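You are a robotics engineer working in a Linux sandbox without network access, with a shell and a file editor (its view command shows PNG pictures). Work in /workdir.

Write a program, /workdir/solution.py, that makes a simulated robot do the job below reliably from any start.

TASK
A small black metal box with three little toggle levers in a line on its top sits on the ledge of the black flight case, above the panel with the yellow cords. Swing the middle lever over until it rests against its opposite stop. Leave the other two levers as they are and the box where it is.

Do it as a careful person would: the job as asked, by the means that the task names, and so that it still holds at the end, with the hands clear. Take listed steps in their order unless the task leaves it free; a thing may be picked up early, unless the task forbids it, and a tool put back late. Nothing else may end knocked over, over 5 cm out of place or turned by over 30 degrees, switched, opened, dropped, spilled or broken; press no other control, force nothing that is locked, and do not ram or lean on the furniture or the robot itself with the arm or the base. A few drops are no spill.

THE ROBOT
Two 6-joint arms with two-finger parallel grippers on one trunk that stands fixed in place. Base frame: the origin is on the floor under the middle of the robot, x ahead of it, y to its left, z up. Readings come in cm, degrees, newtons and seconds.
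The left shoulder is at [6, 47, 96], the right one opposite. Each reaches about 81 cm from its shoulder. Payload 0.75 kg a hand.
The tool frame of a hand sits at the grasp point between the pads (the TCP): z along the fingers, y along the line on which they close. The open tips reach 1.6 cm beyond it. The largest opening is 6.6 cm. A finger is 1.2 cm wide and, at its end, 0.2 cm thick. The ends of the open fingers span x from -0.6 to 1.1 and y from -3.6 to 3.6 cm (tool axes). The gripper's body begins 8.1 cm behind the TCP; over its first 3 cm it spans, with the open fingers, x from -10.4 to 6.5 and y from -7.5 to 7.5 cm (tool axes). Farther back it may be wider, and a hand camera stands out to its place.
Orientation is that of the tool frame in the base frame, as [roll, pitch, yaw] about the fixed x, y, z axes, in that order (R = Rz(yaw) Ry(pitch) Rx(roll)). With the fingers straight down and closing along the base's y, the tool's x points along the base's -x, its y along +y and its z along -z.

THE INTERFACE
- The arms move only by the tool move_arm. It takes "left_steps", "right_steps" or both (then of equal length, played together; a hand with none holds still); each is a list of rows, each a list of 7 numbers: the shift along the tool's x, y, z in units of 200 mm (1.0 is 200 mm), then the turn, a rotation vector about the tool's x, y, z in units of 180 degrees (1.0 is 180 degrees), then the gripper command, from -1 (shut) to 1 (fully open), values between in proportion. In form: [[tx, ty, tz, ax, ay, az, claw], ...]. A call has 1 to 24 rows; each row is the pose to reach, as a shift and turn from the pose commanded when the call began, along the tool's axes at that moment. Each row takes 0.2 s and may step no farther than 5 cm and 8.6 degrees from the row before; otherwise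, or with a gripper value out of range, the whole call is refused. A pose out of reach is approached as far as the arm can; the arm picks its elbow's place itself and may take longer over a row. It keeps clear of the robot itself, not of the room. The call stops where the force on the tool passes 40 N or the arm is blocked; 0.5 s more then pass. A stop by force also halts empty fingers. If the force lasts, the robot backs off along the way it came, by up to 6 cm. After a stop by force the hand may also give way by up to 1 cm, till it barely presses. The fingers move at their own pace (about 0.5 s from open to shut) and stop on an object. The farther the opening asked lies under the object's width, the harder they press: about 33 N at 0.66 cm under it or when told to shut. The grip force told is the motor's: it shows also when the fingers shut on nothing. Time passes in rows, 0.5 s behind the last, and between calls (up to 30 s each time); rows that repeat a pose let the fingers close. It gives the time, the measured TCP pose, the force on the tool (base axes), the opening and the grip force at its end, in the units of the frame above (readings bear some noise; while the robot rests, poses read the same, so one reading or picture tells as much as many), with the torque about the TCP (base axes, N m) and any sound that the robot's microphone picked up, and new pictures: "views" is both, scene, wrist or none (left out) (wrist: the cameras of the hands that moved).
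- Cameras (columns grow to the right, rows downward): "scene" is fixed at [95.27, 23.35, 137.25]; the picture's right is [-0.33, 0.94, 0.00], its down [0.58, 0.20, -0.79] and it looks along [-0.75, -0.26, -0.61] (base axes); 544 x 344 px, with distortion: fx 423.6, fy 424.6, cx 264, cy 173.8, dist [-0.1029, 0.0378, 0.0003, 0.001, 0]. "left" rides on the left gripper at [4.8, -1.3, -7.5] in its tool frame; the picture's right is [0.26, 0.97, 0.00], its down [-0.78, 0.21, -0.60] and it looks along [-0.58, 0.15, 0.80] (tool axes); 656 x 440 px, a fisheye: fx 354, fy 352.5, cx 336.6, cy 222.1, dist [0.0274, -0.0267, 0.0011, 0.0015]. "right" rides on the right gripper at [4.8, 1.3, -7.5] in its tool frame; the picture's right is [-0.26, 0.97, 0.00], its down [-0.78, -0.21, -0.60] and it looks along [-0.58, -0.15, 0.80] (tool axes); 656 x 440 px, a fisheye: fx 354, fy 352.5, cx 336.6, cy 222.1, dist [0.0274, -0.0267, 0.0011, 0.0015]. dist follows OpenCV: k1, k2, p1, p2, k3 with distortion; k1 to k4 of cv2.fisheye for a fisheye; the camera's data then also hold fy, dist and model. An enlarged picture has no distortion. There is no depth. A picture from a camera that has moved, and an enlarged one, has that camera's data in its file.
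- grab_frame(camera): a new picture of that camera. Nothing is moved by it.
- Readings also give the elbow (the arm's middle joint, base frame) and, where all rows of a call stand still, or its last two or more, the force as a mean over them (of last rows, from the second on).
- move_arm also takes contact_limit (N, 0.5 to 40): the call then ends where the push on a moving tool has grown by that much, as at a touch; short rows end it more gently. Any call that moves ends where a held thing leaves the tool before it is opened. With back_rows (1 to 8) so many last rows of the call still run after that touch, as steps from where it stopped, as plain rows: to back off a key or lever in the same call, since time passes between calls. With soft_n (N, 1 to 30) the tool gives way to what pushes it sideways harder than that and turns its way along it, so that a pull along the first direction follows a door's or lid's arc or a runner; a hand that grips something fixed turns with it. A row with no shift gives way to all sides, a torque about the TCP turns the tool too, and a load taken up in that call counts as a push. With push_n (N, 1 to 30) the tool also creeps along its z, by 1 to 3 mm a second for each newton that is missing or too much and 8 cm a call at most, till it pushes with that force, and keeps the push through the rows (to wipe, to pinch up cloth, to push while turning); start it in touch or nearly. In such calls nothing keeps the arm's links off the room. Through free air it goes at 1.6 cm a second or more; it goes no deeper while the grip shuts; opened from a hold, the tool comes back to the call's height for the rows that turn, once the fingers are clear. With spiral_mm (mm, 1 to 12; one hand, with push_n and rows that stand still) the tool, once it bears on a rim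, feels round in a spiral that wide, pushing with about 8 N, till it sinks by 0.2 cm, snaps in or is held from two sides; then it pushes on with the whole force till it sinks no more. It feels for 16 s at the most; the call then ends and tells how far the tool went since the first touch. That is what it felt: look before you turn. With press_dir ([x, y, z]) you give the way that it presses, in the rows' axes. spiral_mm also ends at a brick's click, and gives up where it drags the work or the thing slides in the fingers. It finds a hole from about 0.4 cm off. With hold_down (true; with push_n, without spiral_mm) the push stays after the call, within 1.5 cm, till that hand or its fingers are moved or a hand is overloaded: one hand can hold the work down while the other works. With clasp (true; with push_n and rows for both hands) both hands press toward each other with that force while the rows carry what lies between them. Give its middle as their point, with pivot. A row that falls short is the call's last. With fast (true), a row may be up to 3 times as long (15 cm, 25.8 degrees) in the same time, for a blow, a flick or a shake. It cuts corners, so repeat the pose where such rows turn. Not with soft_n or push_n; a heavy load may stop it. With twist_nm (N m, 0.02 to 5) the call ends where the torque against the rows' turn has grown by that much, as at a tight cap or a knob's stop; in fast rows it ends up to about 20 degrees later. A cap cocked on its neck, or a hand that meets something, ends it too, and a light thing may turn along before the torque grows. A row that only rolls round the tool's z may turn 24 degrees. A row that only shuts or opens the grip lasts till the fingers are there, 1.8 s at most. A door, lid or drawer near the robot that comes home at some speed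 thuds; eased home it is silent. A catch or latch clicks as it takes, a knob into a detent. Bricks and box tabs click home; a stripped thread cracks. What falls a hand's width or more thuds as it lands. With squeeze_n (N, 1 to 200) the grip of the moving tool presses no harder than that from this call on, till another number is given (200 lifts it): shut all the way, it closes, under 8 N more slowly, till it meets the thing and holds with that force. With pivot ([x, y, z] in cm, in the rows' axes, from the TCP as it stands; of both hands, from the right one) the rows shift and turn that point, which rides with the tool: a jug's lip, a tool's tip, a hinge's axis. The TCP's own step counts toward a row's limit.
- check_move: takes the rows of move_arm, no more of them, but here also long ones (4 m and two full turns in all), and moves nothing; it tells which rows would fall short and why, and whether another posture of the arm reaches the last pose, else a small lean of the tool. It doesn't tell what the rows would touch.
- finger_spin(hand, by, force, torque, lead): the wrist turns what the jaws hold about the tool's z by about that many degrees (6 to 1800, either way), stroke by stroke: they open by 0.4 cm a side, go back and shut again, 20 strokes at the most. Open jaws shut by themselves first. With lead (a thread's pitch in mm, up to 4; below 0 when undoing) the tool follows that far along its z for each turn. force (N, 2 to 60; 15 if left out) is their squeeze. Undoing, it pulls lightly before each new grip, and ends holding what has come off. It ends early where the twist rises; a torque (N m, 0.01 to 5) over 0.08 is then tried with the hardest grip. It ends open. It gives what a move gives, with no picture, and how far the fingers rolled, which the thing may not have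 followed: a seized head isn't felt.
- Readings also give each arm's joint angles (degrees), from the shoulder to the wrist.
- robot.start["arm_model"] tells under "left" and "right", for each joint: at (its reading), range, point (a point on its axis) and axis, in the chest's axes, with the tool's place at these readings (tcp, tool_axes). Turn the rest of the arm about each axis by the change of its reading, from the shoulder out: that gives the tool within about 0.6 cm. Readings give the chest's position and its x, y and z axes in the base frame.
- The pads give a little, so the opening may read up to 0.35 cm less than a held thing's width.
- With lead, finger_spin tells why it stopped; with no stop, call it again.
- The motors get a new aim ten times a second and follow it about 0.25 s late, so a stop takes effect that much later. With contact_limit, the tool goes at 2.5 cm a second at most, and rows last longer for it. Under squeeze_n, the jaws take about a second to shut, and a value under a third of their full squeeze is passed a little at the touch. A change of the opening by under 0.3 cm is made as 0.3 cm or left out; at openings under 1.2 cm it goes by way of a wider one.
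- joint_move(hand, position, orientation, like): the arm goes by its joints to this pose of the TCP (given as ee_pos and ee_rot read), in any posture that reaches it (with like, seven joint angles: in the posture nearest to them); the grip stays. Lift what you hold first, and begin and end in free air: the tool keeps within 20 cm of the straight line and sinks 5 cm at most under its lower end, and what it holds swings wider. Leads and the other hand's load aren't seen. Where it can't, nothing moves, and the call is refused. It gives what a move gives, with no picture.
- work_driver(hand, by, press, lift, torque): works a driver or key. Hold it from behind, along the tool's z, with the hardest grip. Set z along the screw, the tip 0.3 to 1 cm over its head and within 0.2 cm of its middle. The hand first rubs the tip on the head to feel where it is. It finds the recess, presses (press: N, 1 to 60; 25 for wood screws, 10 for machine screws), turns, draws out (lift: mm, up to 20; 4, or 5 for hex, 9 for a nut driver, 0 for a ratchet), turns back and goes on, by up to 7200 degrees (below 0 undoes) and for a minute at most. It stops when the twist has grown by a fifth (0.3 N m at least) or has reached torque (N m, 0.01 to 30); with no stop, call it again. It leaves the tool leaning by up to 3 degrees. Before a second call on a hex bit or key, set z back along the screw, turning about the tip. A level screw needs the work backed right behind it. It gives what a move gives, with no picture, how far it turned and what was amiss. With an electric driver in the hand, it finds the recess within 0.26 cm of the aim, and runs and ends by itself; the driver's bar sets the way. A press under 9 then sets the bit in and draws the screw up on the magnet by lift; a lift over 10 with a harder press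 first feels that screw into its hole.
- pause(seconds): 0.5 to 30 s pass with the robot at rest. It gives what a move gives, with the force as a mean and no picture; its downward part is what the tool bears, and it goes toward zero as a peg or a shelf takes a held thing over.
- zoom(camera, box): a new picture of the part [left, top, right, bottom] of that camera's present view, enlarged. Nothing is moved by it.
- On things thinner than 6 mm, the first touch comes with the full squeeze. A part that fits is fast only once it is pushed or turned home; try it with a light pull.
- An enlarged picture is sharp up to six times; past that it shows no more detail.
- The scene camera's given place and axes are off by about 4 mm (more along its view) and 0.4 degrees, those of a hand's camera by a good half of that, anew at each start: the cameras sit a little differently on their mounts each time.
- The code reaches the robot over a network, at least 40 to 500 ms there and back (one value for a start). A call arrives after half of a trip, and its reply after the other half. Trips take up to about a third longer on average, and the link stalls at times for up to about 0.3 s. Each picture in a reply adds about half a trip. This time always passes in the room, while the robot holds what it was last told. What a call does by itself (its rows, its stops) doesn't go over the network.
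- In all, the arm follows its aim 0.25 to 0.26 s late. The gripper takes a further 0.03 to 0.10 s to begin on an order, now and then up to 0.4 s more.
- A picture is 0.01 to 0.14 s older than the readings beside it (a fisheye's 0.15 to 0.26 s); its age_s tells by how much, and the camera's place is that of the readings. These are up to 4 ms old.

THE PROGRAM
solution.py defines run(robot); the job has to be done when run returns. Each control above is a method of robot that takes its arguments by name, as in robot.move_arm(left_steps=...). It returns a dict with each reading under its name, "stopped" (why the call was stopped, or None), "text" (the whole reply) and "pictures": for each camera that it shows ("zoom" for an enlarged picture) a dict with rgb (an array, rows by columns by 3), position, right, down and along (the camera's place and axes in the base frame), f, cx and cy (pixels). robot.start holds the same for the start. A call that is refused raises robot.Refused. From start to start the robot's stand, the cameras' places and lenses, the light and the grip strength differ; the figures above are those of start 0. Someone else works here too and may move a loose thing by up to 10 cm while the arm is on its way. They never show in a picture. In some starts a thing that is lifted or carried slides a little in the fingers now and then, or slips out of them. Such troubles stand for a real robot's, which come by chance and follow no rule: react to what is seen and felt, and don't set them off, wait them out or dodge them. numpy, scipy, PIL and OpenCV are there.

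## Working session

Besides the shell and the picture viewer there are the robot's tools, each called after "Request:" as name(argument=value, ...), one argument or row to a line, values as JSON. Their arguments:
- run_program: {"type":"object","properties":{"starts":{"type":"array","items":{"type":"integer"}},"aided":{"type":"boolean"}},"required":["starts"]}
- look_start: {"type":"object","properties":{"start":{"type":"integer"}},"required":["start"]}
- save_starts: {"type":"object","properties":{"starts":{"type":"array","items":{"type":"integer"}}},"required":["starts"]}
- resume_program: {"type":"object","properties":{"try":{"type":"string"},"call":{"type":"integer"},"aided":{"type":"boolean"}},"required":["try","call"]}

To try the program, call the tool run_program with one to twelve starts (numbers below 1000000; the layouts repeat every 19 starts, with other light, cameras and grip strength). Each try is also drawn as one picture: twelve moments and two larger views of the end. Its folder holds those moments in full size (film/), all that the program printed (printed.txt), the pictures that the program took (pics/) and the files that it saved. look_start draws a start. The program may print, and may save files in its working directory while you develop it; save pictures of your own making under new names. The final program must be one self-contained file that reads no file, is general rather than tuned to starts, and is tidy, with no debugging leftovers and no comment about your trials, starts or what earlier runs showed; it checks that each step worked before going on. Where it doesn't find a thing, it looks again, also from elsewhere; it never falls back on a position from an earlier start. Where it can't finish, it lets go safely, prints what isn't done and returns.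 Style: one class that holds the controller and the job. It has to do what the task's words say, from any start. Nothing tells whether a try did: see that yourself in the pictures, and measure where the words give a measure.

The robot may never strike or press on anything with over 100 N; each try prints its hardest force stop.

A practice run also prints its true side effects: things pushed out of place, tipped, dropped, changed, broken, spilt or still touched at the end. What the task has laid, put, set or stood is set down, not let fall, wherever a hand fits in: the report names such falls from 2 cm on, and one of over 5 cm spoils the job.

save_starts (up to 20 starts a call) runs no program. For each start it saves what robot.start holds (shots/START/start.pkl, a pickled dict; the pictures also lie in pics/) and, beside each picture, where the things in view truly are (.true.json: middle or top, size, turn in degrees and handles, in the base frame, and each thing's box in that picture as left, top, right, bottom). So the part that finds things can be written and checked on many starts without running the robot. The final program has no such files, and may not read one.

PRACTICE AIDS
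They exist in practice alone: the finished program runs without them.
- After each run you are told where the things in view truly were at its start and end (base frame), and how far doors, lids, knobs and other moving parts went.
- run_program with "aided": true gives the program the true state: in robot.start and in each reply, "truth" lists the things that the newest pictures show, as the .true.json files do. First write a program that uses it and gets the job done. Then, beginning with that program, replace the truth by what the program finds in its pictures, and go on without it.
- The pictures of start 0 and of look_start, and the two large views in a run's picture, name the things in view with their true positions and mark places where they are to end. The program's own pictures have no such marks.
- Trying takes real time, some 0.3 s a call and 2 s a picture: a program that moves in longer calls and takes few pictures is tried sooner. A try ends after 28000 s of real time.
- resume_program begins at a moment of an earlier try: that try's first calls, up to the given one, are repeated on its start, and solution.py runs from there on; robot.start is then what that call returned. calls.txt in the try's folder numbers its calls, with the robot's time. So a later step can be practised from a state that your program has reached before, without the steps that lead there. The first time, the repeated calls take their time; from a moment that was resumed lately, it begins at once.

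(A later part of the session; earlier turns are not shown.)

View /workdir/pics/m.png

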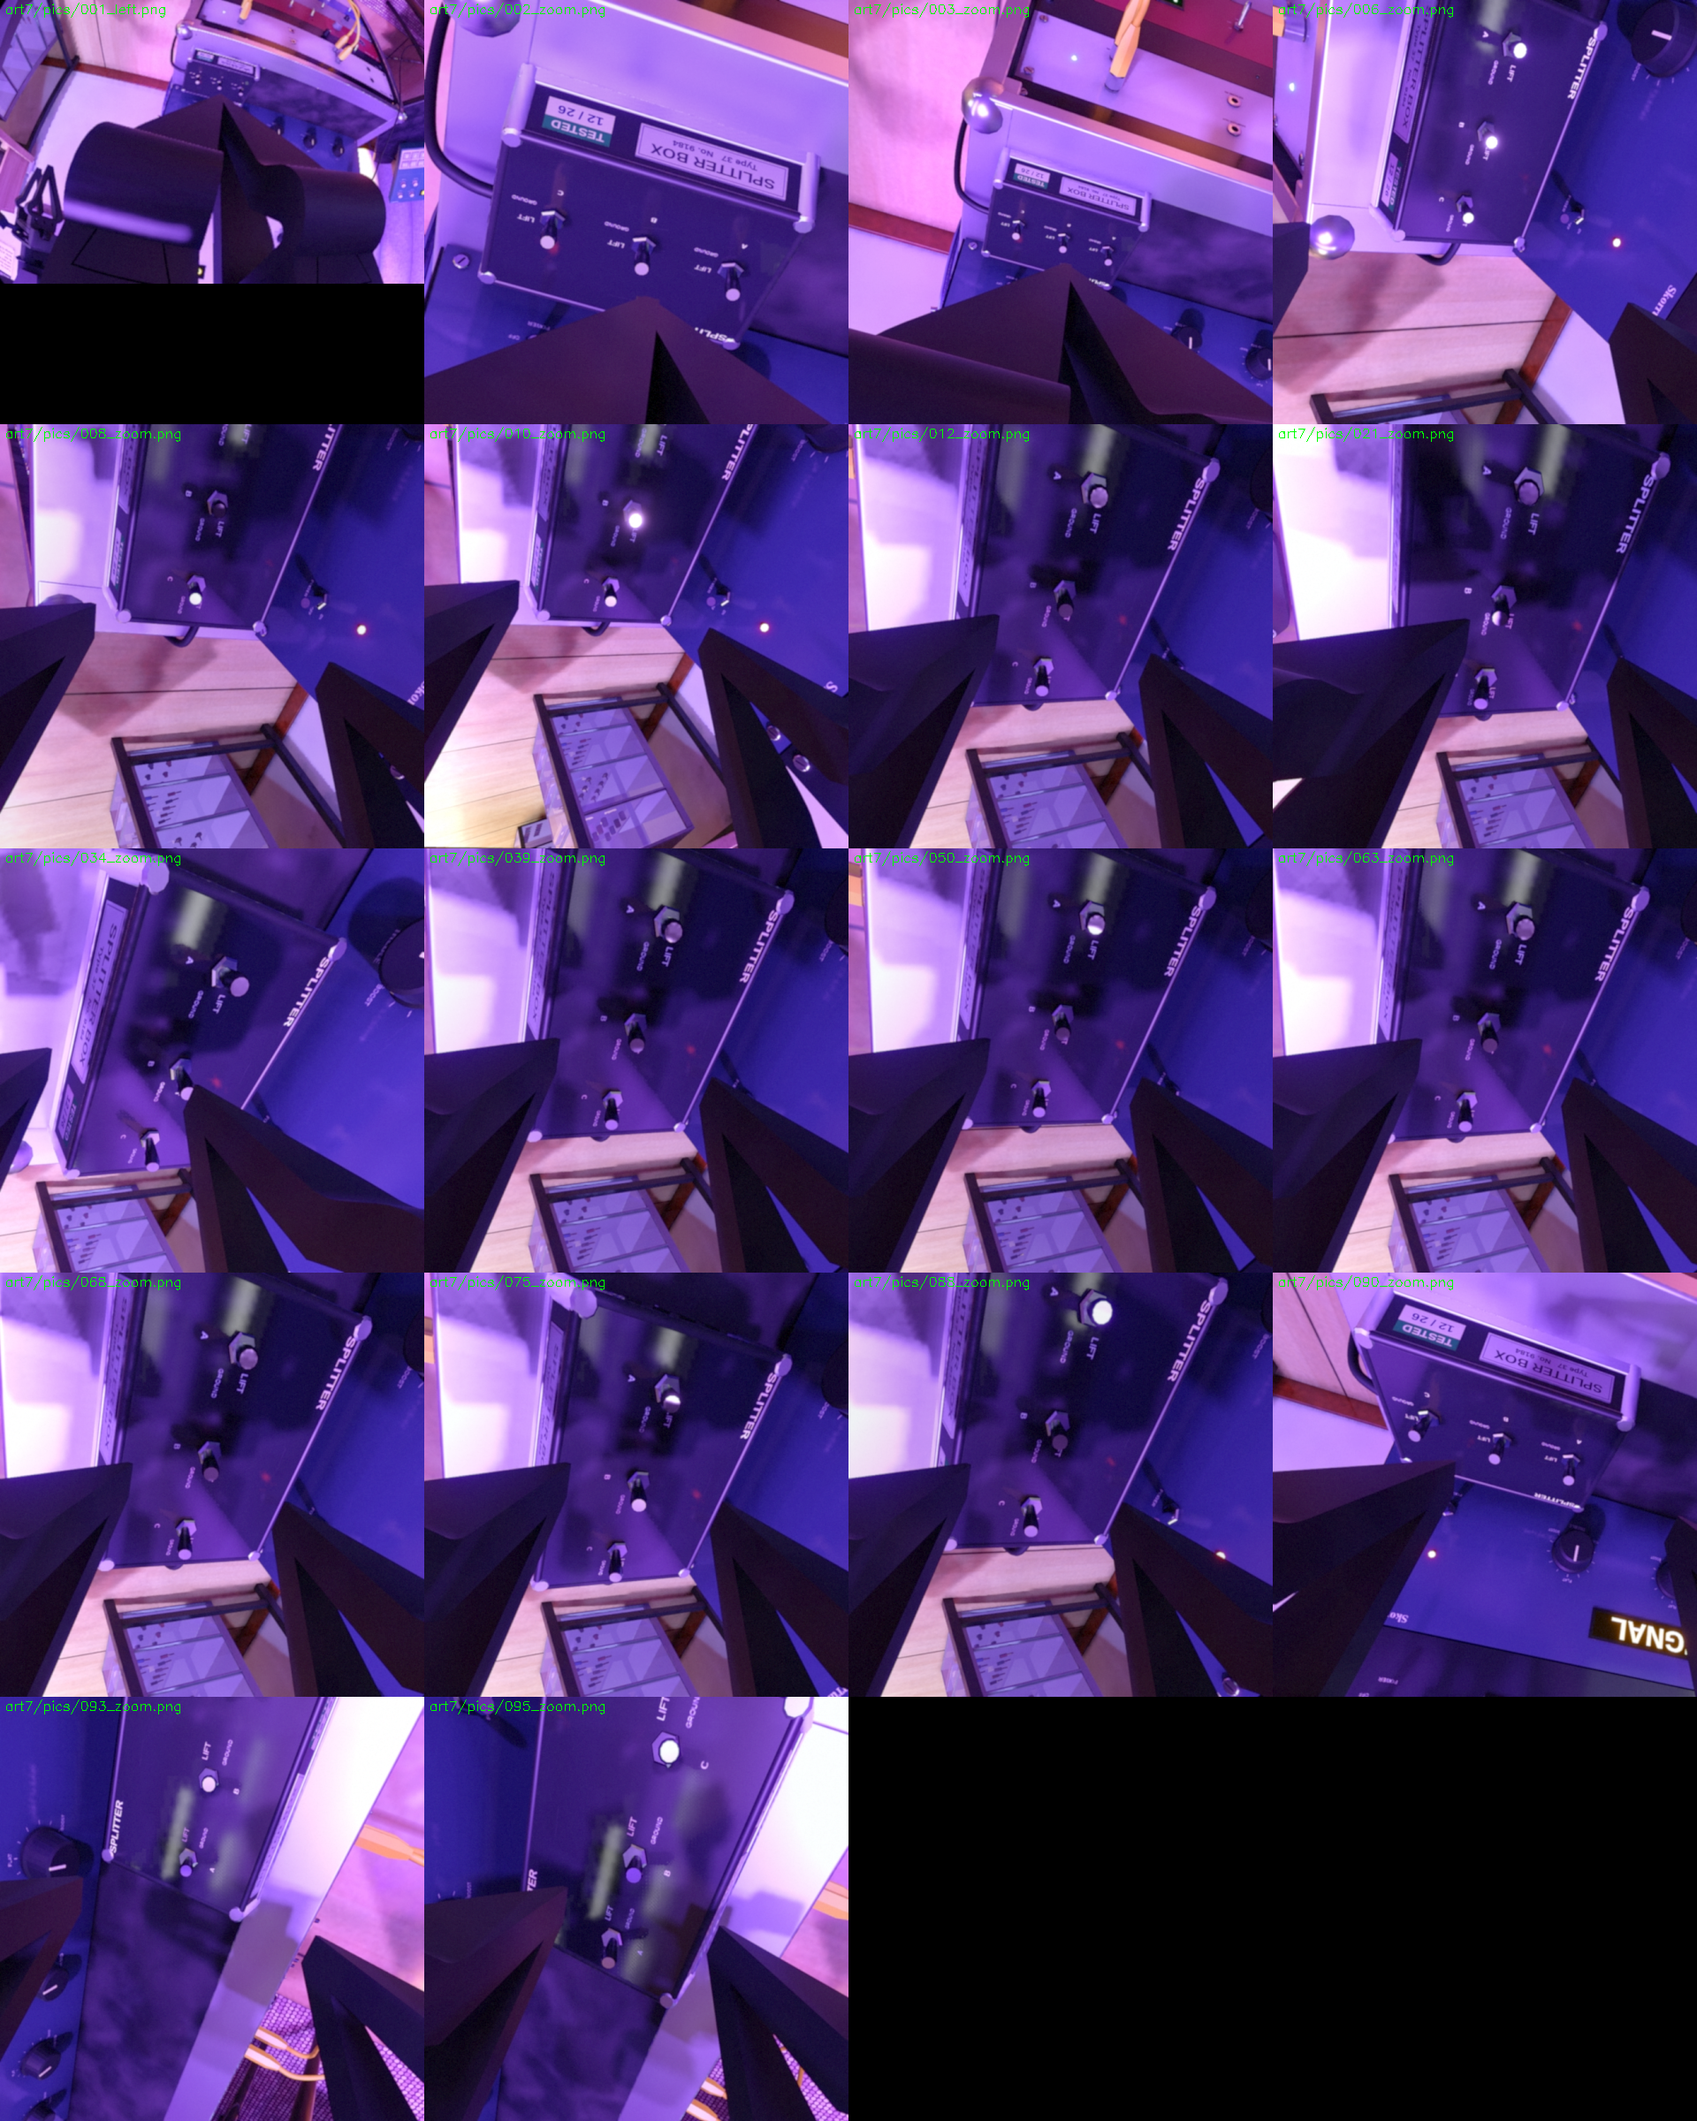

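```bash
cd /workdir; cat > dev/kin.py <<'E'
import numpy as np, pickle
from scipy.spatial.transform import Rotation as Rot
def rot(rpy): return Rot.from_euler('xyz',rpy,degrees=True).as_matrix()
class Kin:
    def __init__(s,m,chest=(0,0,96)):
        s.at=np.array(m['at']); s.pt=np.array(m['point'])+chest; s.ax=np.array(m['axis']); s.tcp=np.array(m['tcp'])+chest; s.R=Rot.from_matrix(np.array(m['tool_axes']).T).as_matrix()
    def fk(s,q):
        R=np.eye(3); t=np.zeros(3); P=[];A=[]
        for i in range(7):
            P.append(R@s.pt[i]+t); A.append(R@s.ax[i])
            Ri=Rot.from_rotvec(s.ax[i]*np.radians(q[i]-s.at[i])).as_matrix()
            t=R@(s.pt[i]-Ri@s.pt[i])+t; R=R@Ri
        p=R@s.tcp+t
        J=np.array([np.r_[np.cross(a,p-o)*np.pi/180,a] for a,o in zip(A,P)]).T
        return p,R@s.R,J
    def ik(s,p,R,q):
        q=np.array(q,float)
        for i in range(20):
            a,A,J=s.fk(q)
            q+=np.linalg.pinv(J)@np.r_[p-a,Rot.from_matrix(R@A.T).as_rotvec(degrees=True)]
        return q
if __name__=='__main__':
    import sys
    np.set_printoptions(precision=2,suppress=True,linewidth=200)
    log,m=pickle.load(open(sys.argv[1],'rb'))
    k=Kin(m['left']); prev=None
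    for cp,cR,r in log:
        q=np.array(r['left_joint angles']); p,R,J=k.fk(q)
        qm=k.ik(np.array(r['left_ee_pos']),rot(r['left_ee_rot']),q)
        qc=k.ik(cp,cR,q)
        I=[0,1,3,4,5,6]
        print('fkerr',p-r['left_ee_pos'],'dq',(qm-prev)[I] if prev is not None else None,'cmd-meas',(qc-qm)[I]); prev=qm
    print(J)
E
python3 dev/kin.py runs/004_start7/log.pkl
```

```text
fkerr [ 0.02  0.   -0.01] dq None cmd-meas [-0.27 -1.15  0.52  0.15 -0.41 -0.12]
fkerr [-0.03 -0.02  0.02] dq [ -5.54  24.74 -23.31   3.53  -3.13 -96.57] cmd-meas [-0.27  0.9  -0.78  0.18  0.07 -0.72]
fkerr [ 0.    0.01 -0.  ] dq [  2.14  20.47 -26.29  -0.17  10.88   1.45] cmd-meas [ 0.15  0.7  -0.38 -0.16 -0.1   0.2 ]
fkerr [0.04 0.01 0.  ] dq [ 0.01  4.13 -2.07  0.04 -1.57 -0.01] cmd-meas [ 0.02  1.07 -1.05 -0.22 -0.29  0.2 ]
fkerr [0.01 0.03 0.06] dq [-2.9   0.29  0.74  1.57 -1.96 -3.59] cmd-meas [-0.11  0.7   0.31 -0.26 -0.49  0.18]
fkerr [ 0.01  0.01 -0.02] dq [-0.03  0.71 -0.8   0.06  0.58 -0.06] cmd-meas [-0.1   0.84 -0.54 -0.29 -0.28  0.19]
fkerr [ 0.02 -0.04  0.06] dq [ 0.01  1.09 -1.95 -0.04  0.86  0.1 ] cmd-meas [-0.13  0.63 -0.31 -0.22 -0.31  0.03]
fkerr [-0.03 -0.01 -0.06] dq [-0.03  1.03 -2.03  0.09  1.   -0.2 ] cmd-meas [-0.11  0.53 -0.07 -0.28 -0.44  0.17]
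fkerr [-0.04  0.02  0.01] dq [ 0.    1.13 -2.03  0.02  0.9  -0.03] cmd-meas [-0.13  0.36  0.06 -0.27 -0.42  0.14]
fkerr [ 0.02  0.05 -0.01] dq [-0.03  1.12 -2.07  0.03  0.95 -0.06] cmd-meas [-0.12  0.27  0.14 -0.27 -0.39  0.15]
fkerr [0.01 0.02 0.  ] dq [-0.03  1.17 -2.35  0.04  1.17 -0.07] cmd-meas [-0.1   0.18  0.35 -0.27 -0.52  0.16]
fkerr [ 0.01 -0.01  0.03] dq [-0.02 -0.08  1.2   0.02 -0.72 -0.01] cmd-meas [-0.07 -0.83  1.28 -0.33 -0.84  0.23]
fkerr [ 0.    0.   -0.05] dq [ 0.02 -0.08  2.23 -0.08 -1.14  0.07] cmd-meas [-0.07 -1.77  1.06 -0.28 -0.67  0.22]
fkerr [ 0.02 -0.03  0.05] dq [-0.03 -0.35  1.98  0.09 -0.93 -0.13] cmd-meas [-0.03 -2.39  0.97 -0.39 -0.66  0.41]
fkerr [0.01 0.02 0.03] dq [ 0.03 -1.17  2.21 -0.04 -1.14  0.07] cmd-meas [-0.04 -2.15  0.56 -0.38 -0.39  0.39]
fkerr [-0.    0.03 -0.05] dq [-0.   -0.72  1.38 -0.   -0.56  0.02] cmd-meas [-0.02 -2.31  0.89 -0.41 -0.66  0.43]
fkerr [ 0.03 -0.04  0.02] dq [-0.02 -1.07  1.94 -0.02 -0.97  0.01] cmd-meas [ 0.01 -2.1   0.6  -0.42 -0.48  0.47]
fkerr [-0.01  0.01 -0.02] dq [ 0.01 -0.83  1.73 -0.02 -0.9   0.04] cmd-meas [ 0.02 -2.08  0.45 -0.43 -0.35  0.48]
fkerr [-0.01 -0.01  0.03] dq [-0.01 -0.63  1.23  0.   -0.5  -0.  ] cmd-meas [ 0.05 -2.24  0.75 -0.46 -0.59  0.54]
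fkerr [-0.01 -0.01 -0.02] dq [ 0.   -0.84  1.49 -0.02 -0.75  0.03] cmd-meas [ 0.07 -2.17  0.75 -0.47 -0.55  0.57]
fkerr [-0.03  0.03 -0.07] dq [ 0.02 -0.79  1.51 -0.03 -0.71  0.05] cmd-meas [ 0.07 -2.12  0.67 -0.47 -0.53  0.57]
fkerr [-0.    0.01  0.02] dq [-0.02 -0.04 -0.26  0.01  0.2  -0.03] cmd-meas [ 0.06 -1.34 -0.51 -0.45 -0.03  0.54]
fkerr [0.02 0.01 0.04] dq [-0.01 -0.03 -1.5   0.08  0.63 -0.05] cmd-meas [ 0.06 -0.54 -0.48 -0.5   0.04  0.54]
fkerr [ 0.    0.02 -0.03] dq [ 0.02  0.1  -1.94 -0.09  1.14  0.13] cmd-meas [ 0.02  0.16 -0.08 -0.38 -0.36  0.36]
fkerr [0.01 0.   0.05] dq [-0.01  0.41 -1.37 -0.    0.66 -0.02] cmd-meas [ 0.01  0.57 -0.29 -0.35 -0.26  0.33]
fkerr [-0.02  0.01 -0.02] dq [-0.02  0.04 -0.18  0.01  0.14 -0.02] cmd-meas [ 0.03  0.32 -0.31 -0.35  0.    0.34]
fkerr [ 0.   -0.01  0.02] dq [-0.    0.03 -0.52  0.04  0.79 -0.04] cmd-meas [ 0.03  0.09  0.01 -0.38 -0.38  0.36]
fkerr [ 0.04 -0.03  0.05] dq [ 0.01 -0.02 -0.14  0.02  0.36 -0.01] cmd-meas [ 0.02 -0.08 -0.07 -0.38 -0.33  0.35]
fkerr [0.02 0.   0.  ] dq [-0.    0.   -0.06  0.02  0.26 -0.01] cmd-meas [ 0.02 -0.27 -0.23 -0.39 -0.17  0.34]
fkerr [-0.02  0.02  0.02] dq [-0.01  0.04 -0.42 -0.03  0.48  0.09] cmd-meas [ 0.03 -0.49 -0.05 -0.35 -0.24  0.24]
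fkerr [-0.03  0.02  0.02] dq [-0.01  0.02 -0.23  0.02  0.41 -0.03] cmd-meas [ 0.04 -0.69 -0.07 -0.37 -0.22  0.25]
fkerr [0.   0.   0.06] dq [ 0.01 -0.01 -0.64 -0.    0.55 -0.  ] cmd-meas [ 0.03 -0.86  0.32 -0.36 -0.34  0.23]
fkerr [-0.01  0.02  0.01] dq [ 0.03  0.04 -0.17 -0.11  0.34  0.05] cmd-meas [-0.   -1.06  0.22 -0.24 -0.25  0.17]
fkerr [ 0.02 -0.01  0.06] dq [ 0.   -0.1   0.17 -0.01 -0.18  0.01] cmd-meas [-0.   -0.8   0.31 -0.24 -0.5   0.17]
fkerr [-0.01  0.01  0.01] dq [-0.03  0.08 -0.25  0.1  -0.14 -0.05] cmd-meas [ 0.03 -0.71  0.82 -0.35 -0.79  0.24]
fkerr [0.03 0.   0.06] dq [ 0.02 -0.07  0.43  0.   -0.76 -0.07] cmd-meas [ 0.01 -0.46  0.63 -0.36 -0.46  0.33]
fkerr [0.02 0.04 0.01] dq [ 0.02 -0.    0.15 -0.04 -0.44  0.05] cmd-meas [-0.01 -0.27  0.72 -0.33 -0.43  0.29]
fkerr [0.01 0.03 0.02] dq [-0.01  0.09  0.21 -0.01 -0.4   0.01] cmd-meas [-0.01 -0.17  0.74 -0.33 -0.44  0.3 ]
fkerr [0.02 0.02 0.05] dq [ 0.   -0.03  0.12 -0.01 -0.19  0.01] cmd-meas [-0.01  0.05  0.83 -0.33 -0.66  0.31]
fkerr [ 0.02  0.02 -0.07] dq [-0.02 -0.06  0.21  0.1  -0.45 -0.03] cmd-meas [ 0.01  0.31  0.82 -0.44 -0.61  0.36]
fkerr [-0.    0.01  0.01] dq [-0.03  0.35 -0.17  0.02 -0.08 -0.03] cmd-meas [ 0.04  0.16  1.19 -0.47 -0.93  0.41]
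fkerr [0.03 0.   0.07] dq [ 0.03  0.08  0.28 -0.05 -0.65  0.06] cmd-meas [ 0.01  0.3   1.1  -0.43 -0.68  0.36]
fkerr [-0.02  0.04 -0.08] dq [-0.02  0.38 -0.13  0.02 -0.05 -0.03] cmd-meas [ 0.03  0.13  1.41 -0.46 -1.02  0.4 ]
fkerr [0.03 0.   0.01] dq [ 0.02 -0.03  0.2  -0.01 -0.17  0.03] cmd-meas [ 0.01 -0.05  1.03 -0.44 -0.46  0.36]
fkerr [ 0.03 -0.01  0.04] dq [-0.02  0.07 -0.1   0.03  0.22 -0.03] cmd-meas [ 0.03 -0.33  0.94 -0.46 -0.29  0.38]
fkerr [ 0.03 -0.04  0.06] dq [-0.   -0.1   0.26 -0.07  0.45  0.  ] cmd-meas [ 0.03 -0.43  0.48 -0.38 -0.33  0.36]
fkerr [0.01 0.   0.06] dq [-0.07  0.11 -0.21  0.04  0.1  -0.09] cmd-meas [-0.2  -0.58  0.78 -0.26 -0.49  0.08]
fkerr [ 0.03 -0.01  0.05] dq [-0.39 -0.   -0.04  0.22  0.13 -0.49] cmd-meas [-0.11 -0.62  0.9  -0.31 -0.67  0.19]
fkerr [0.01 0.02 0.01] dq [-0.31 -0.    0.06  0.16 -0.06 -0.38] cmd-meas [-0.11 -0.66  0.91 -0.31 -0.65  0.2 ]
fkerr [-0.01 -0.02  0.04] dq [-0.34 -0.04  0.13  0.18 -0.1  -0.41] cmd-meas [-0.08 -0.65  0.84 -0.32 -0.58  0.23]
fkerr [0.05 0.04 0.03] dq [-0.23  0.01 -0.04  0.12  0.03 -0.28] cmd-meas [-0.15 -0.69  0.94 -0.28 -0.64  0.14]
fkerr [0.04 0.02 0.04] dq [-0.02 -0.02  0.05  0.01 -0.03 -0.03] cmd-meas [ 0.17 -0.65  0.83 -0.45 -0.57  0.54]
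fkerr [-0.04 -0.    0.  ] dq [ 0.17  0.08 -0.12 -0.14  0.15  0.33] cmd-meas [ 0.31 -0.69  0.89 -0.48 -0.68  0.59]
fkerr [-0.04 -0.04  0.06] dq [ 0.37 -0.05  0.1  -0.2  -0.14  0.47] cmd-meas [ 0.24 -0.61  0.72 -0.44 -0.49  0.5 ]
fkerr [0.04 0.01 0.05] dq [ 0.27 -0.03  0.04 -0.14 -0.01  0.33] cmd-meas [ 0.28 -0.53  0.59 -0.46 -0.44  0.55]
fkerr [0.04 0.01 0.05] dq [ 0.3   0.   -0.01 -0.11  0.01  0.25] cmd-meas [ 0.28 -0.49  0.51 -0.52 -0.4   0.67]
fkerr [0.06 0.03 0.04] dq [ 0.32  0.   -0.02 -0.17  0.03  0.39] cmd-meas [ 0.27 -0.44  0.44 -0.52 -0.37  0.66]
fkerr [0.05 0.02 0.02] dq [ 0.29 -0.   -0.03 -0.2   0.05  0.48] cmd-meas [ 0.29 -0.38  0.36 -0.47 -0.35  0.56]
fkerr [-0.03 -0.01 -0.07] dq [ 0.24  0.06 -0.18 -0.12  0.13  0.29] cmd-meas [ 0.35 -0.38  0.43 -0.51 -0.41  0.64]
fkerr [-0.02  0.   -0.04] dq [ 0.39  0.02 -0.09 -0.2   0.09  0.47] cmd-meas [ 0.26 -0.34  0.39 -0.47 -0.42  0.54]
fkerr [ 0.02  0.03 -0.02] dq [ 0.27  0.03 -0.21 -0.2   0.19  0.22] cmd-meas [ 0.3  -0.29  0.46 -0.43 -0.54  0.68]
fkerr [-0.01 -0.02 -0.02] dq [ -4.15 -15.65  28.32   2.62 -21.4   84.31] cmd-meas [-0.09 -1.93  0.58 -0.73 -0.36  0.88]
fkerr [0.02 0.02 0.  ] dq [  0.06   6.74 -19.45  -0.54  20.86  90.3 ] cmd-meas [-0.19  0.56 -0.37  0.06 -0.1   0.33]
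fkerr [ 0.02  0.02 -0.02] dq [ 2.57  8.62 -8.39 -1.38  0.41  3.72] cmd-meas [ 0.29 -0.11  0.79 -0.21 -1.17  0.4 ]
fkerr [0.04 0.01 0.06] dq [  1.05 -31.66  44.06  -2.74 -21.1    3.59] cmd-meas [ 0.33 -1.73  1.02 -0.64 -0.96  0.57]
[[-0.7  -0.04  0.   -0.34 -0.14 -0.17 -0.  ]
 [-0.63  0.05  0.    0.39 -0.11  0.23  0.  ]
 [-0.   -0.94 -0.   -0.66 -0.01 -0.19 -0.  ]
 [ 0.    0.75  0.    0.75 -0.59  0.77 -0.39]
 [ 0.    0.66  0.    0.66  0.68  0.63  0.39]
 [-1.    0.    0.   -0.    0.43  0.07  0.83]]
```

```bash
cd /workdir; d=runs/004_start7; ls $d/*.pkl | xargs -n1 basename | tr '\n' ' '; python3 - <<'E'
import cv2,numpy as np
d='runs/004_start7/pics/'
ims=[]
for f in ['012','095','002','006']:
    im=cv2.imread(d+f+'_zoom.png'); im=(255*(im/255.)**0.7).astype(np.uint8)
    for k in range(0,656,50):
        cv2.putText(im,str(k),(k,10),0,0.33,(0,255,0),1); cv2.putText(im,str(k),(0,k),0,0.33,(0,255,0),1)
        for j in range(0,656,50): im[k,j]=(0,255,0)
    ims.append(im)
cv2.imwrite('pics/m.png',np.vstack([np.hstack(ims[:2]),np.hstack(ims[2:])]))
E
```

```text
00_far.pkl 01_far2.pkl 02_v1.pkl 03_v2.pkl 04_v3.pkl 05_v4.pkl 06_s.pkl 07_s.pkl 08_s.pkl 09_s.pkl 10_s.pkl 11_s.pkl 12_s.pkl 13_s.pkl 14_v5.pkl 15_v6.pkl 16_v7.pkl log.pkl 
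```

View /workdir/pics/m.png

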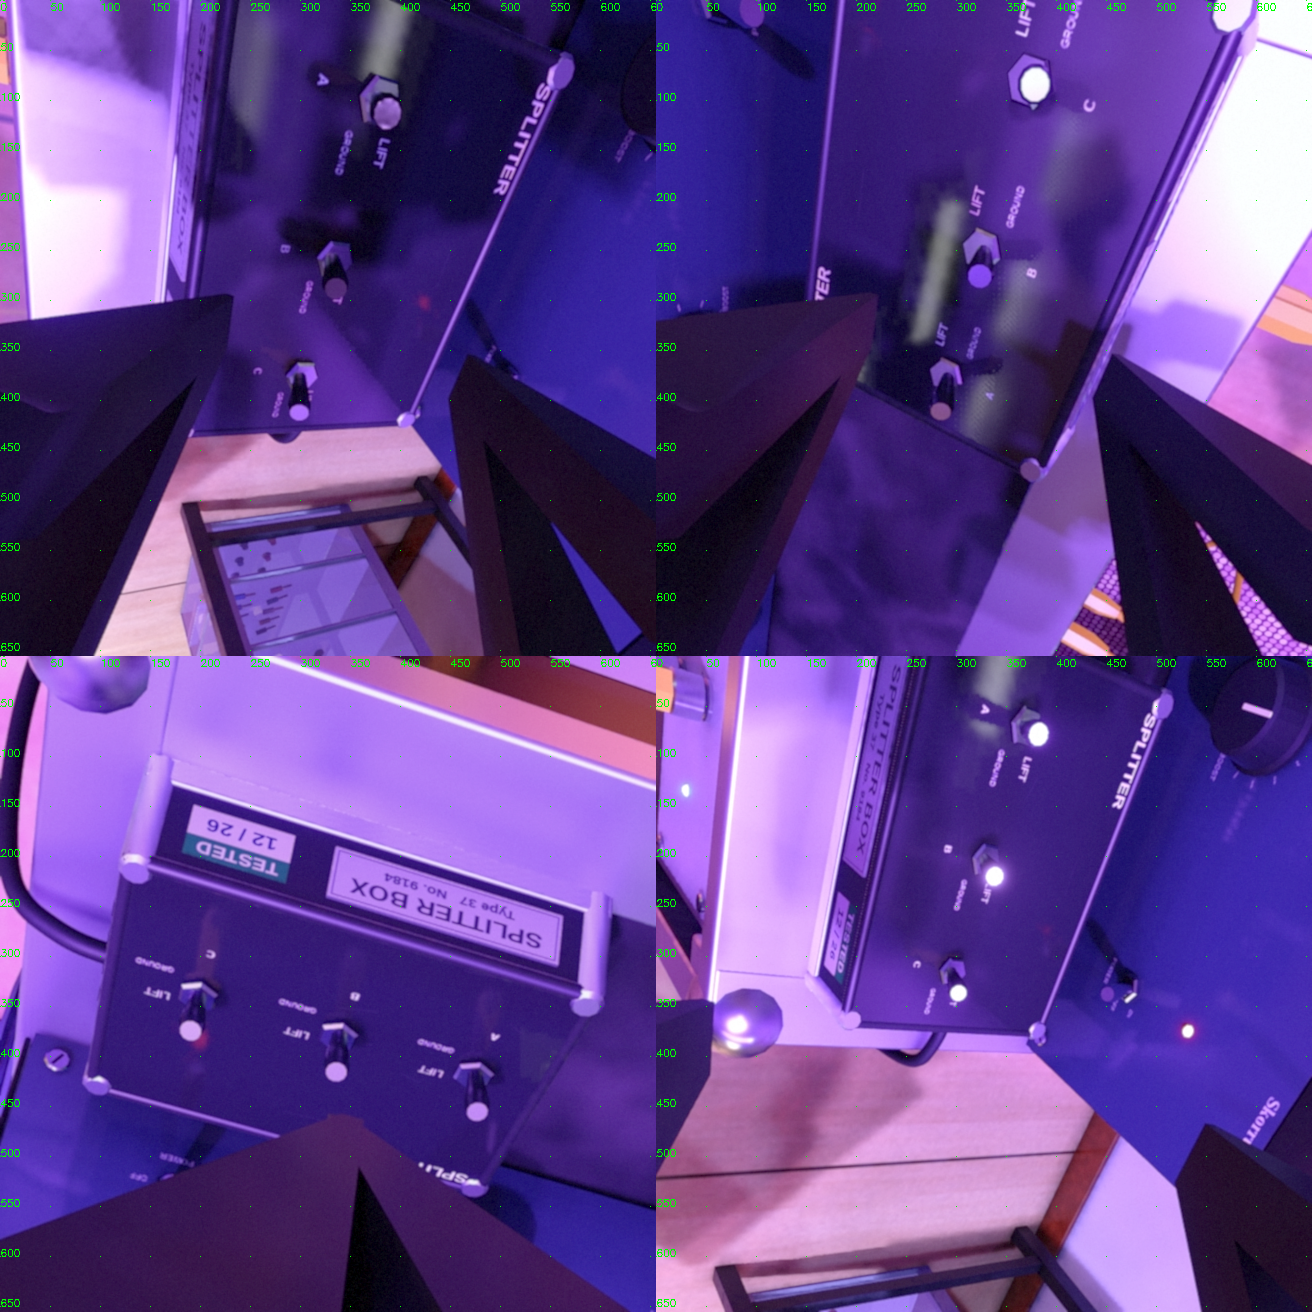

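```bash
cd /workdir; cat > dev/ba.py <<'E'
import numpy as np,pickle,cv2
from scipy.spatial.transform import Rotation as Rot
from scipy.optimize import least_squares
np.set_printoptions(precision=3,suppress=True,linewidth=200)
obs={'05_v4':dict(lA=(323,80),lB=(286,249),lC=(257,371),LA=(384,153),GA=(344,153),GB=(305,296),GC=(277,406),S=(523,141),cA=(388,113),cB=(336,287),cC=(299,412),rA=(561,74),rC=(406,419)),
'16_v7':dict(lC=(433,106),lB=(375,273),lA=(333,395),LB=(321,201),GB=(359,207),LA=(285,335),GA=(317,343),cC=(379,85),cB=(323,276),cA=(284,410),fA=(374,469)),
'00_far':dict(lC=(211,298),lB=(355,340),lA=(495,381),GC=(155,309),LC=(157,339),GB=(298,350),LB=(296,377),GA=(436,390),LA=(431,416),cC=(190,374),cB=(336,415),cA=(477,455),fC=(135,210),fA=(587,347),rC=(97,429),rA=(474,531)),
'02_v1':dict(lA=(329,53),lB=(291,193),lC=(261,308),LA=(368,113),GA=(341,112),GB=(304,239),GC=(274,345),S=(478,105),cA=(382,78),cB=(338,220),cC=(303,337),rA=(506,48),rC=(381,375),fC=(196,363))}
u=np.array([1,1,0])/2**.5; n=np.array([1,-1,0])/2**.5; z=np.array([0,0,1.]); B=np.c_[-u,n,z]; P=np.array([51.6,-3.17,78.55])
cams={k:pickle.load(open(f'runs/004_start7/{k}.pkl','rb'))['pictures']['zoom'] for k in obs}
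def pts(m):
    d={}
    for k,x in zip('ABC',(-3.8,0,3.8)):
        d['l'+k]=[x,m[0],0]; d['L'+k]=[x+m[1],m[2],0]; d['G'+k]=[x+m[3],-m[2],0]; d['c'+k]=[x+m[4],m[5],m[6]]
    d['S']=[m[7],m[8],0]
    d['rA']=[-m[9],m[10],m[12]];d['rC']=[m[9],m[10],m[12]];d['fA']=[-m[9],m[11],m[12]];d['fC']=[m[9],m[11],m[12]]
    return d
x0=[-1.3,1.1,.4,1.3,0,-.7,1.7,-4,5,5.8,5.2,-3.3,0]
for k,c in cams.items():
    A=np.c_[c['right'],c['down'],c['along']]
    x0+=[*Rot.from_matrix(B.T@A).as_rotvec(),*(B.T@(c['position']-P))]
x0=np.array(x0)
def res(x):
    d=pts(x); r=[]
    for i,(k,c) in enumerate(cams.items()):
        R=Rot.from_rotvec(x[13+6*i:16+6*i]).as_matrix(); o=x[16+6*i:19+6*i]
        for nme,px in obs[k].items():
            q=R.T@(np.array(d[nme])-o); r+=[c['f']*q[0]/q[2]+c['cx']-px[0],c['f']*q[1]/q[2]+c['cy']-px[1]]
    return np.array(r)
s=least_squares(res,x0,loss='soft_l1'); x=s.x
print(x[:13],np.std(s.fun),abs(s.fun).max())
ims=[]
for i,(k,c) in enumerate(cams.items()):
    R=Rot.from_rotvec(x[13+6*i:16+6*i]).as_matrix(); o=x[16+6*i:19+6*i]
    print(k,c['f'],o,'pos err',o-x0[16+6*i:19+6*i],'rot err',(Rot.from_matrix(R)*Rot.from_rotvec(x0[13+6*i:16+6*i]).inv()).as_rotvec(degrees=True))
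    K=np.array([[c['f'],0,c['cx']],[0,c['f'],c['cy']],[0,0,1]]); S=70
    H=K@R.T@np.c_[[1/S,0,0],[0,-1/S,0],np.array([-7,6,0])-o]
    im=cv2.warpPerspective(c['rgb'][:,:,::-1],H,(14*S,10*S),flags=cv2.WARP_INVERSE_MAP|cv2.INTER_CUBIC); im=(255*(im/255.)**.7).astype(np.uint8)
    for a in range(14):
        for b in range(10): cv2.circle(im,(a*S,b*S),1,(0,255,0),-1)
    ims.append(im)
cv2.imwrite('pics/m.png',np.vstack([np.hstack(ims[:2]),np.hstack(ims[2:])]))
pickle.dump(x,open('dev/ba.pkl','wb'))
E
python3 dev/ba.py
```

```text
[-1.458  1.039  0.514  1.263  0.087 -0.846  2.009 -4.049  4.771  5.82   5.271 -3.355 -0.267] 1.7308725192108205 10.850214700523196
05_v4 539.4 [-4.188 -7.454 13.331] pos err [ 0.33  -0.178  0.201] rot err [-0.314  0.666  3.057]
16_v7 539.8 [ 4.38  -4.973 13.396] pos err [-0.217  0.005 -0.154] rot err [ 0.12  -0.473  1.712]
00_far 1481.7 [  5.624 -30.153  26.608] pos err [ 1.551  0.366 -0.112] rot err [-0.668 -0.298  2.703]
02_v1 736.4 [ -3.175 -15.531  22.232] pos err [ 1.308 -0.356  0.032] rot err [0.224 1.01  3.097]
```

View /workdir/pics/m.png

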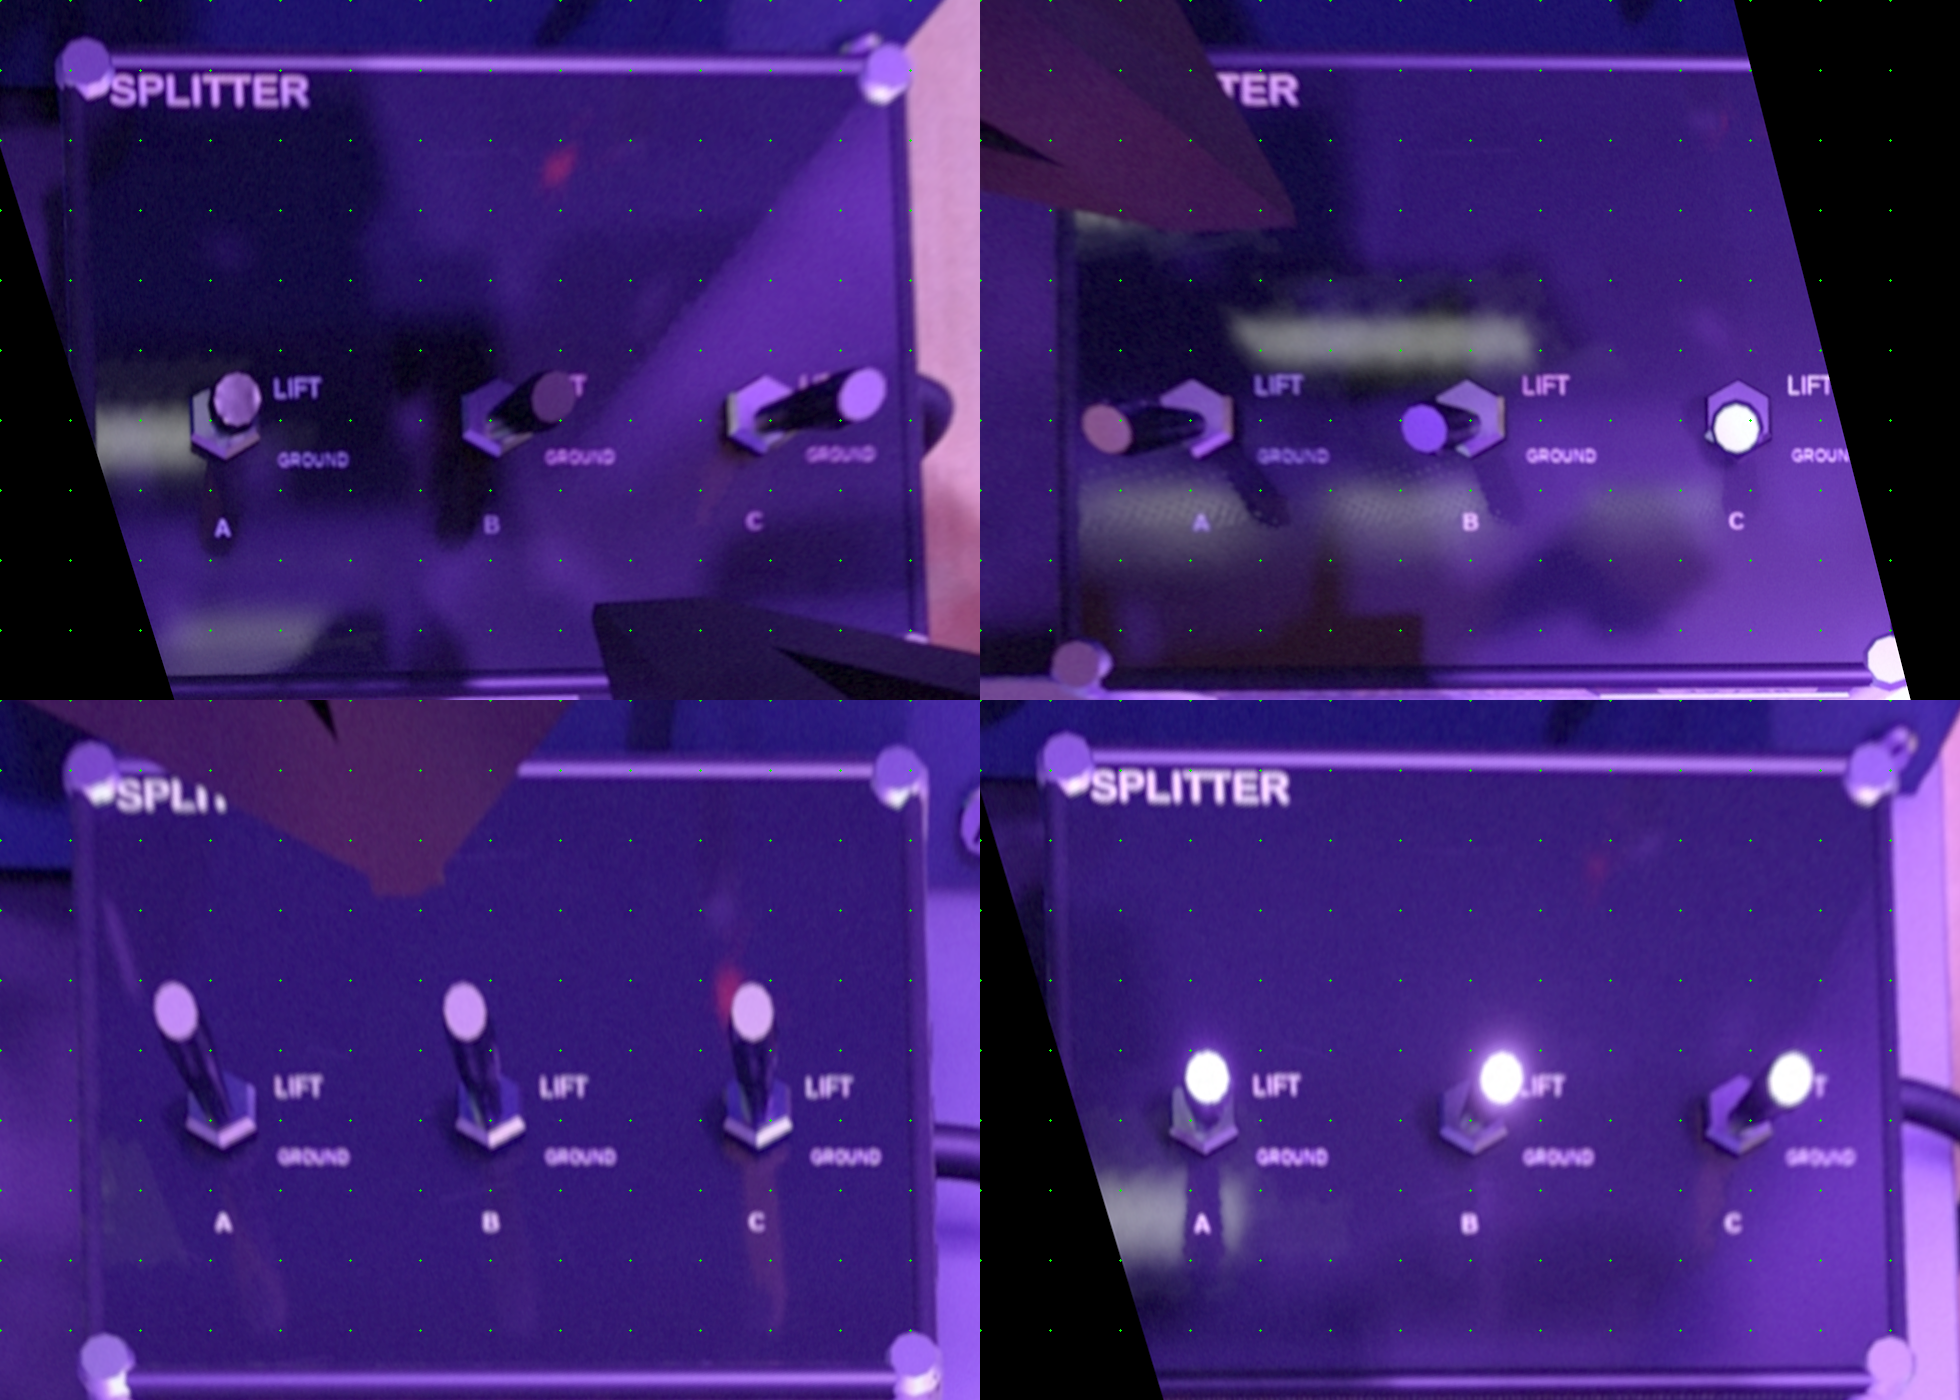

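```bash
cd /workdir; cat > dev/ba2.py <<'E'
import numpy as np,pickle,cv2,glob
from scipy.spatial.transform import Rotation as Rot
from scipy.optimize import least_squares
np.set_printoptions(precision=3,suppress=True,linewidth=200)
u=np.array([1,1,0])/2**.5; n=np.array([1,-1,0])/2**.5; z=np.array([0,0,1.]); B=np.c_[-u,n,z]; P=np.array([51.6,-3.17,78.55])
x=pickle.load(open('dev/ba.pkl','rb'))
names=['05_v4','16_v7','00_far','02_v1']
cams=[pickle.load(open(f'runs/004_start7/{k}.pkl','rb'))['pictures']['zoom'] for k in names]
poses=[x[13+6*i:19+6*i] for i in range(4)]
S=120
def ortho(c,p,x0,y1,w,h,S,zz=0):
    R=Rot.from_rotvec(p[:3]).as_matrix()
    K=np.array([[c['f'],0,c['cx']],[0,c['f'],c['cy']],[0,0,1]])
    H=K@R.T@np.c_[[1/S,0,0],[0,-1/S,0],np.array([x0,y1,zz])-p[3:]]
    return cv2.warpPerspective(c['rgb'][:,:,::-1],H,(int(w*S),int(h*S)),flags=cv2.WARP_INVERSE_MAP|cv2.INTER_CUBIC)
c=pickle.load(open('runs/003_start6/14_jz.pkl','rb'))['pictures']['zoom']
a=ortho(cams[1],poses[1],-1,1,3.2,3,200); b=ortho(cams[0],poses[0],-4.8,1,3.2,3,200); d=ortho(cams[0],poses[0],-5.8,5.5,3.6,3,200)
im=np.hstack([a,b,d]); im=np.clip(im.astype(float)*1.3,0,255).astype(np.uint8)
for i in range(0,im.shape[1],40):
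    for j in range(0,im.shape[0],40): im[j,i]=(0,255,0)
cv2.imwrite('pics/m.png',im)
for ch in range(3): print(ch,np.percentile(a[80:130,350:480,ch],[10,50,95]),np.percentile(b[80:130,350:480,ch],[10,50,95]), a[550:590,500:600,ch].std())
from PIL import ImageFont; import PIL; print(PIL.__version__, ImageFont.load_default(40))
E
python3 dev/ba2.py
```

```text
0 [ 99. 159. 217.] [ 35. 122. 179.] 3.0725379981376957
1 [13. 52. 98.] [ 0. 31. 64.] 3.0289818421377173
2 [ 40. 104. 162.] [ 6. 54. 93.] 3.7496730190777967
12.3.0 <PIL.ImageFont.FreeTypeFont object at 0x7fcdb8ca3620>
```

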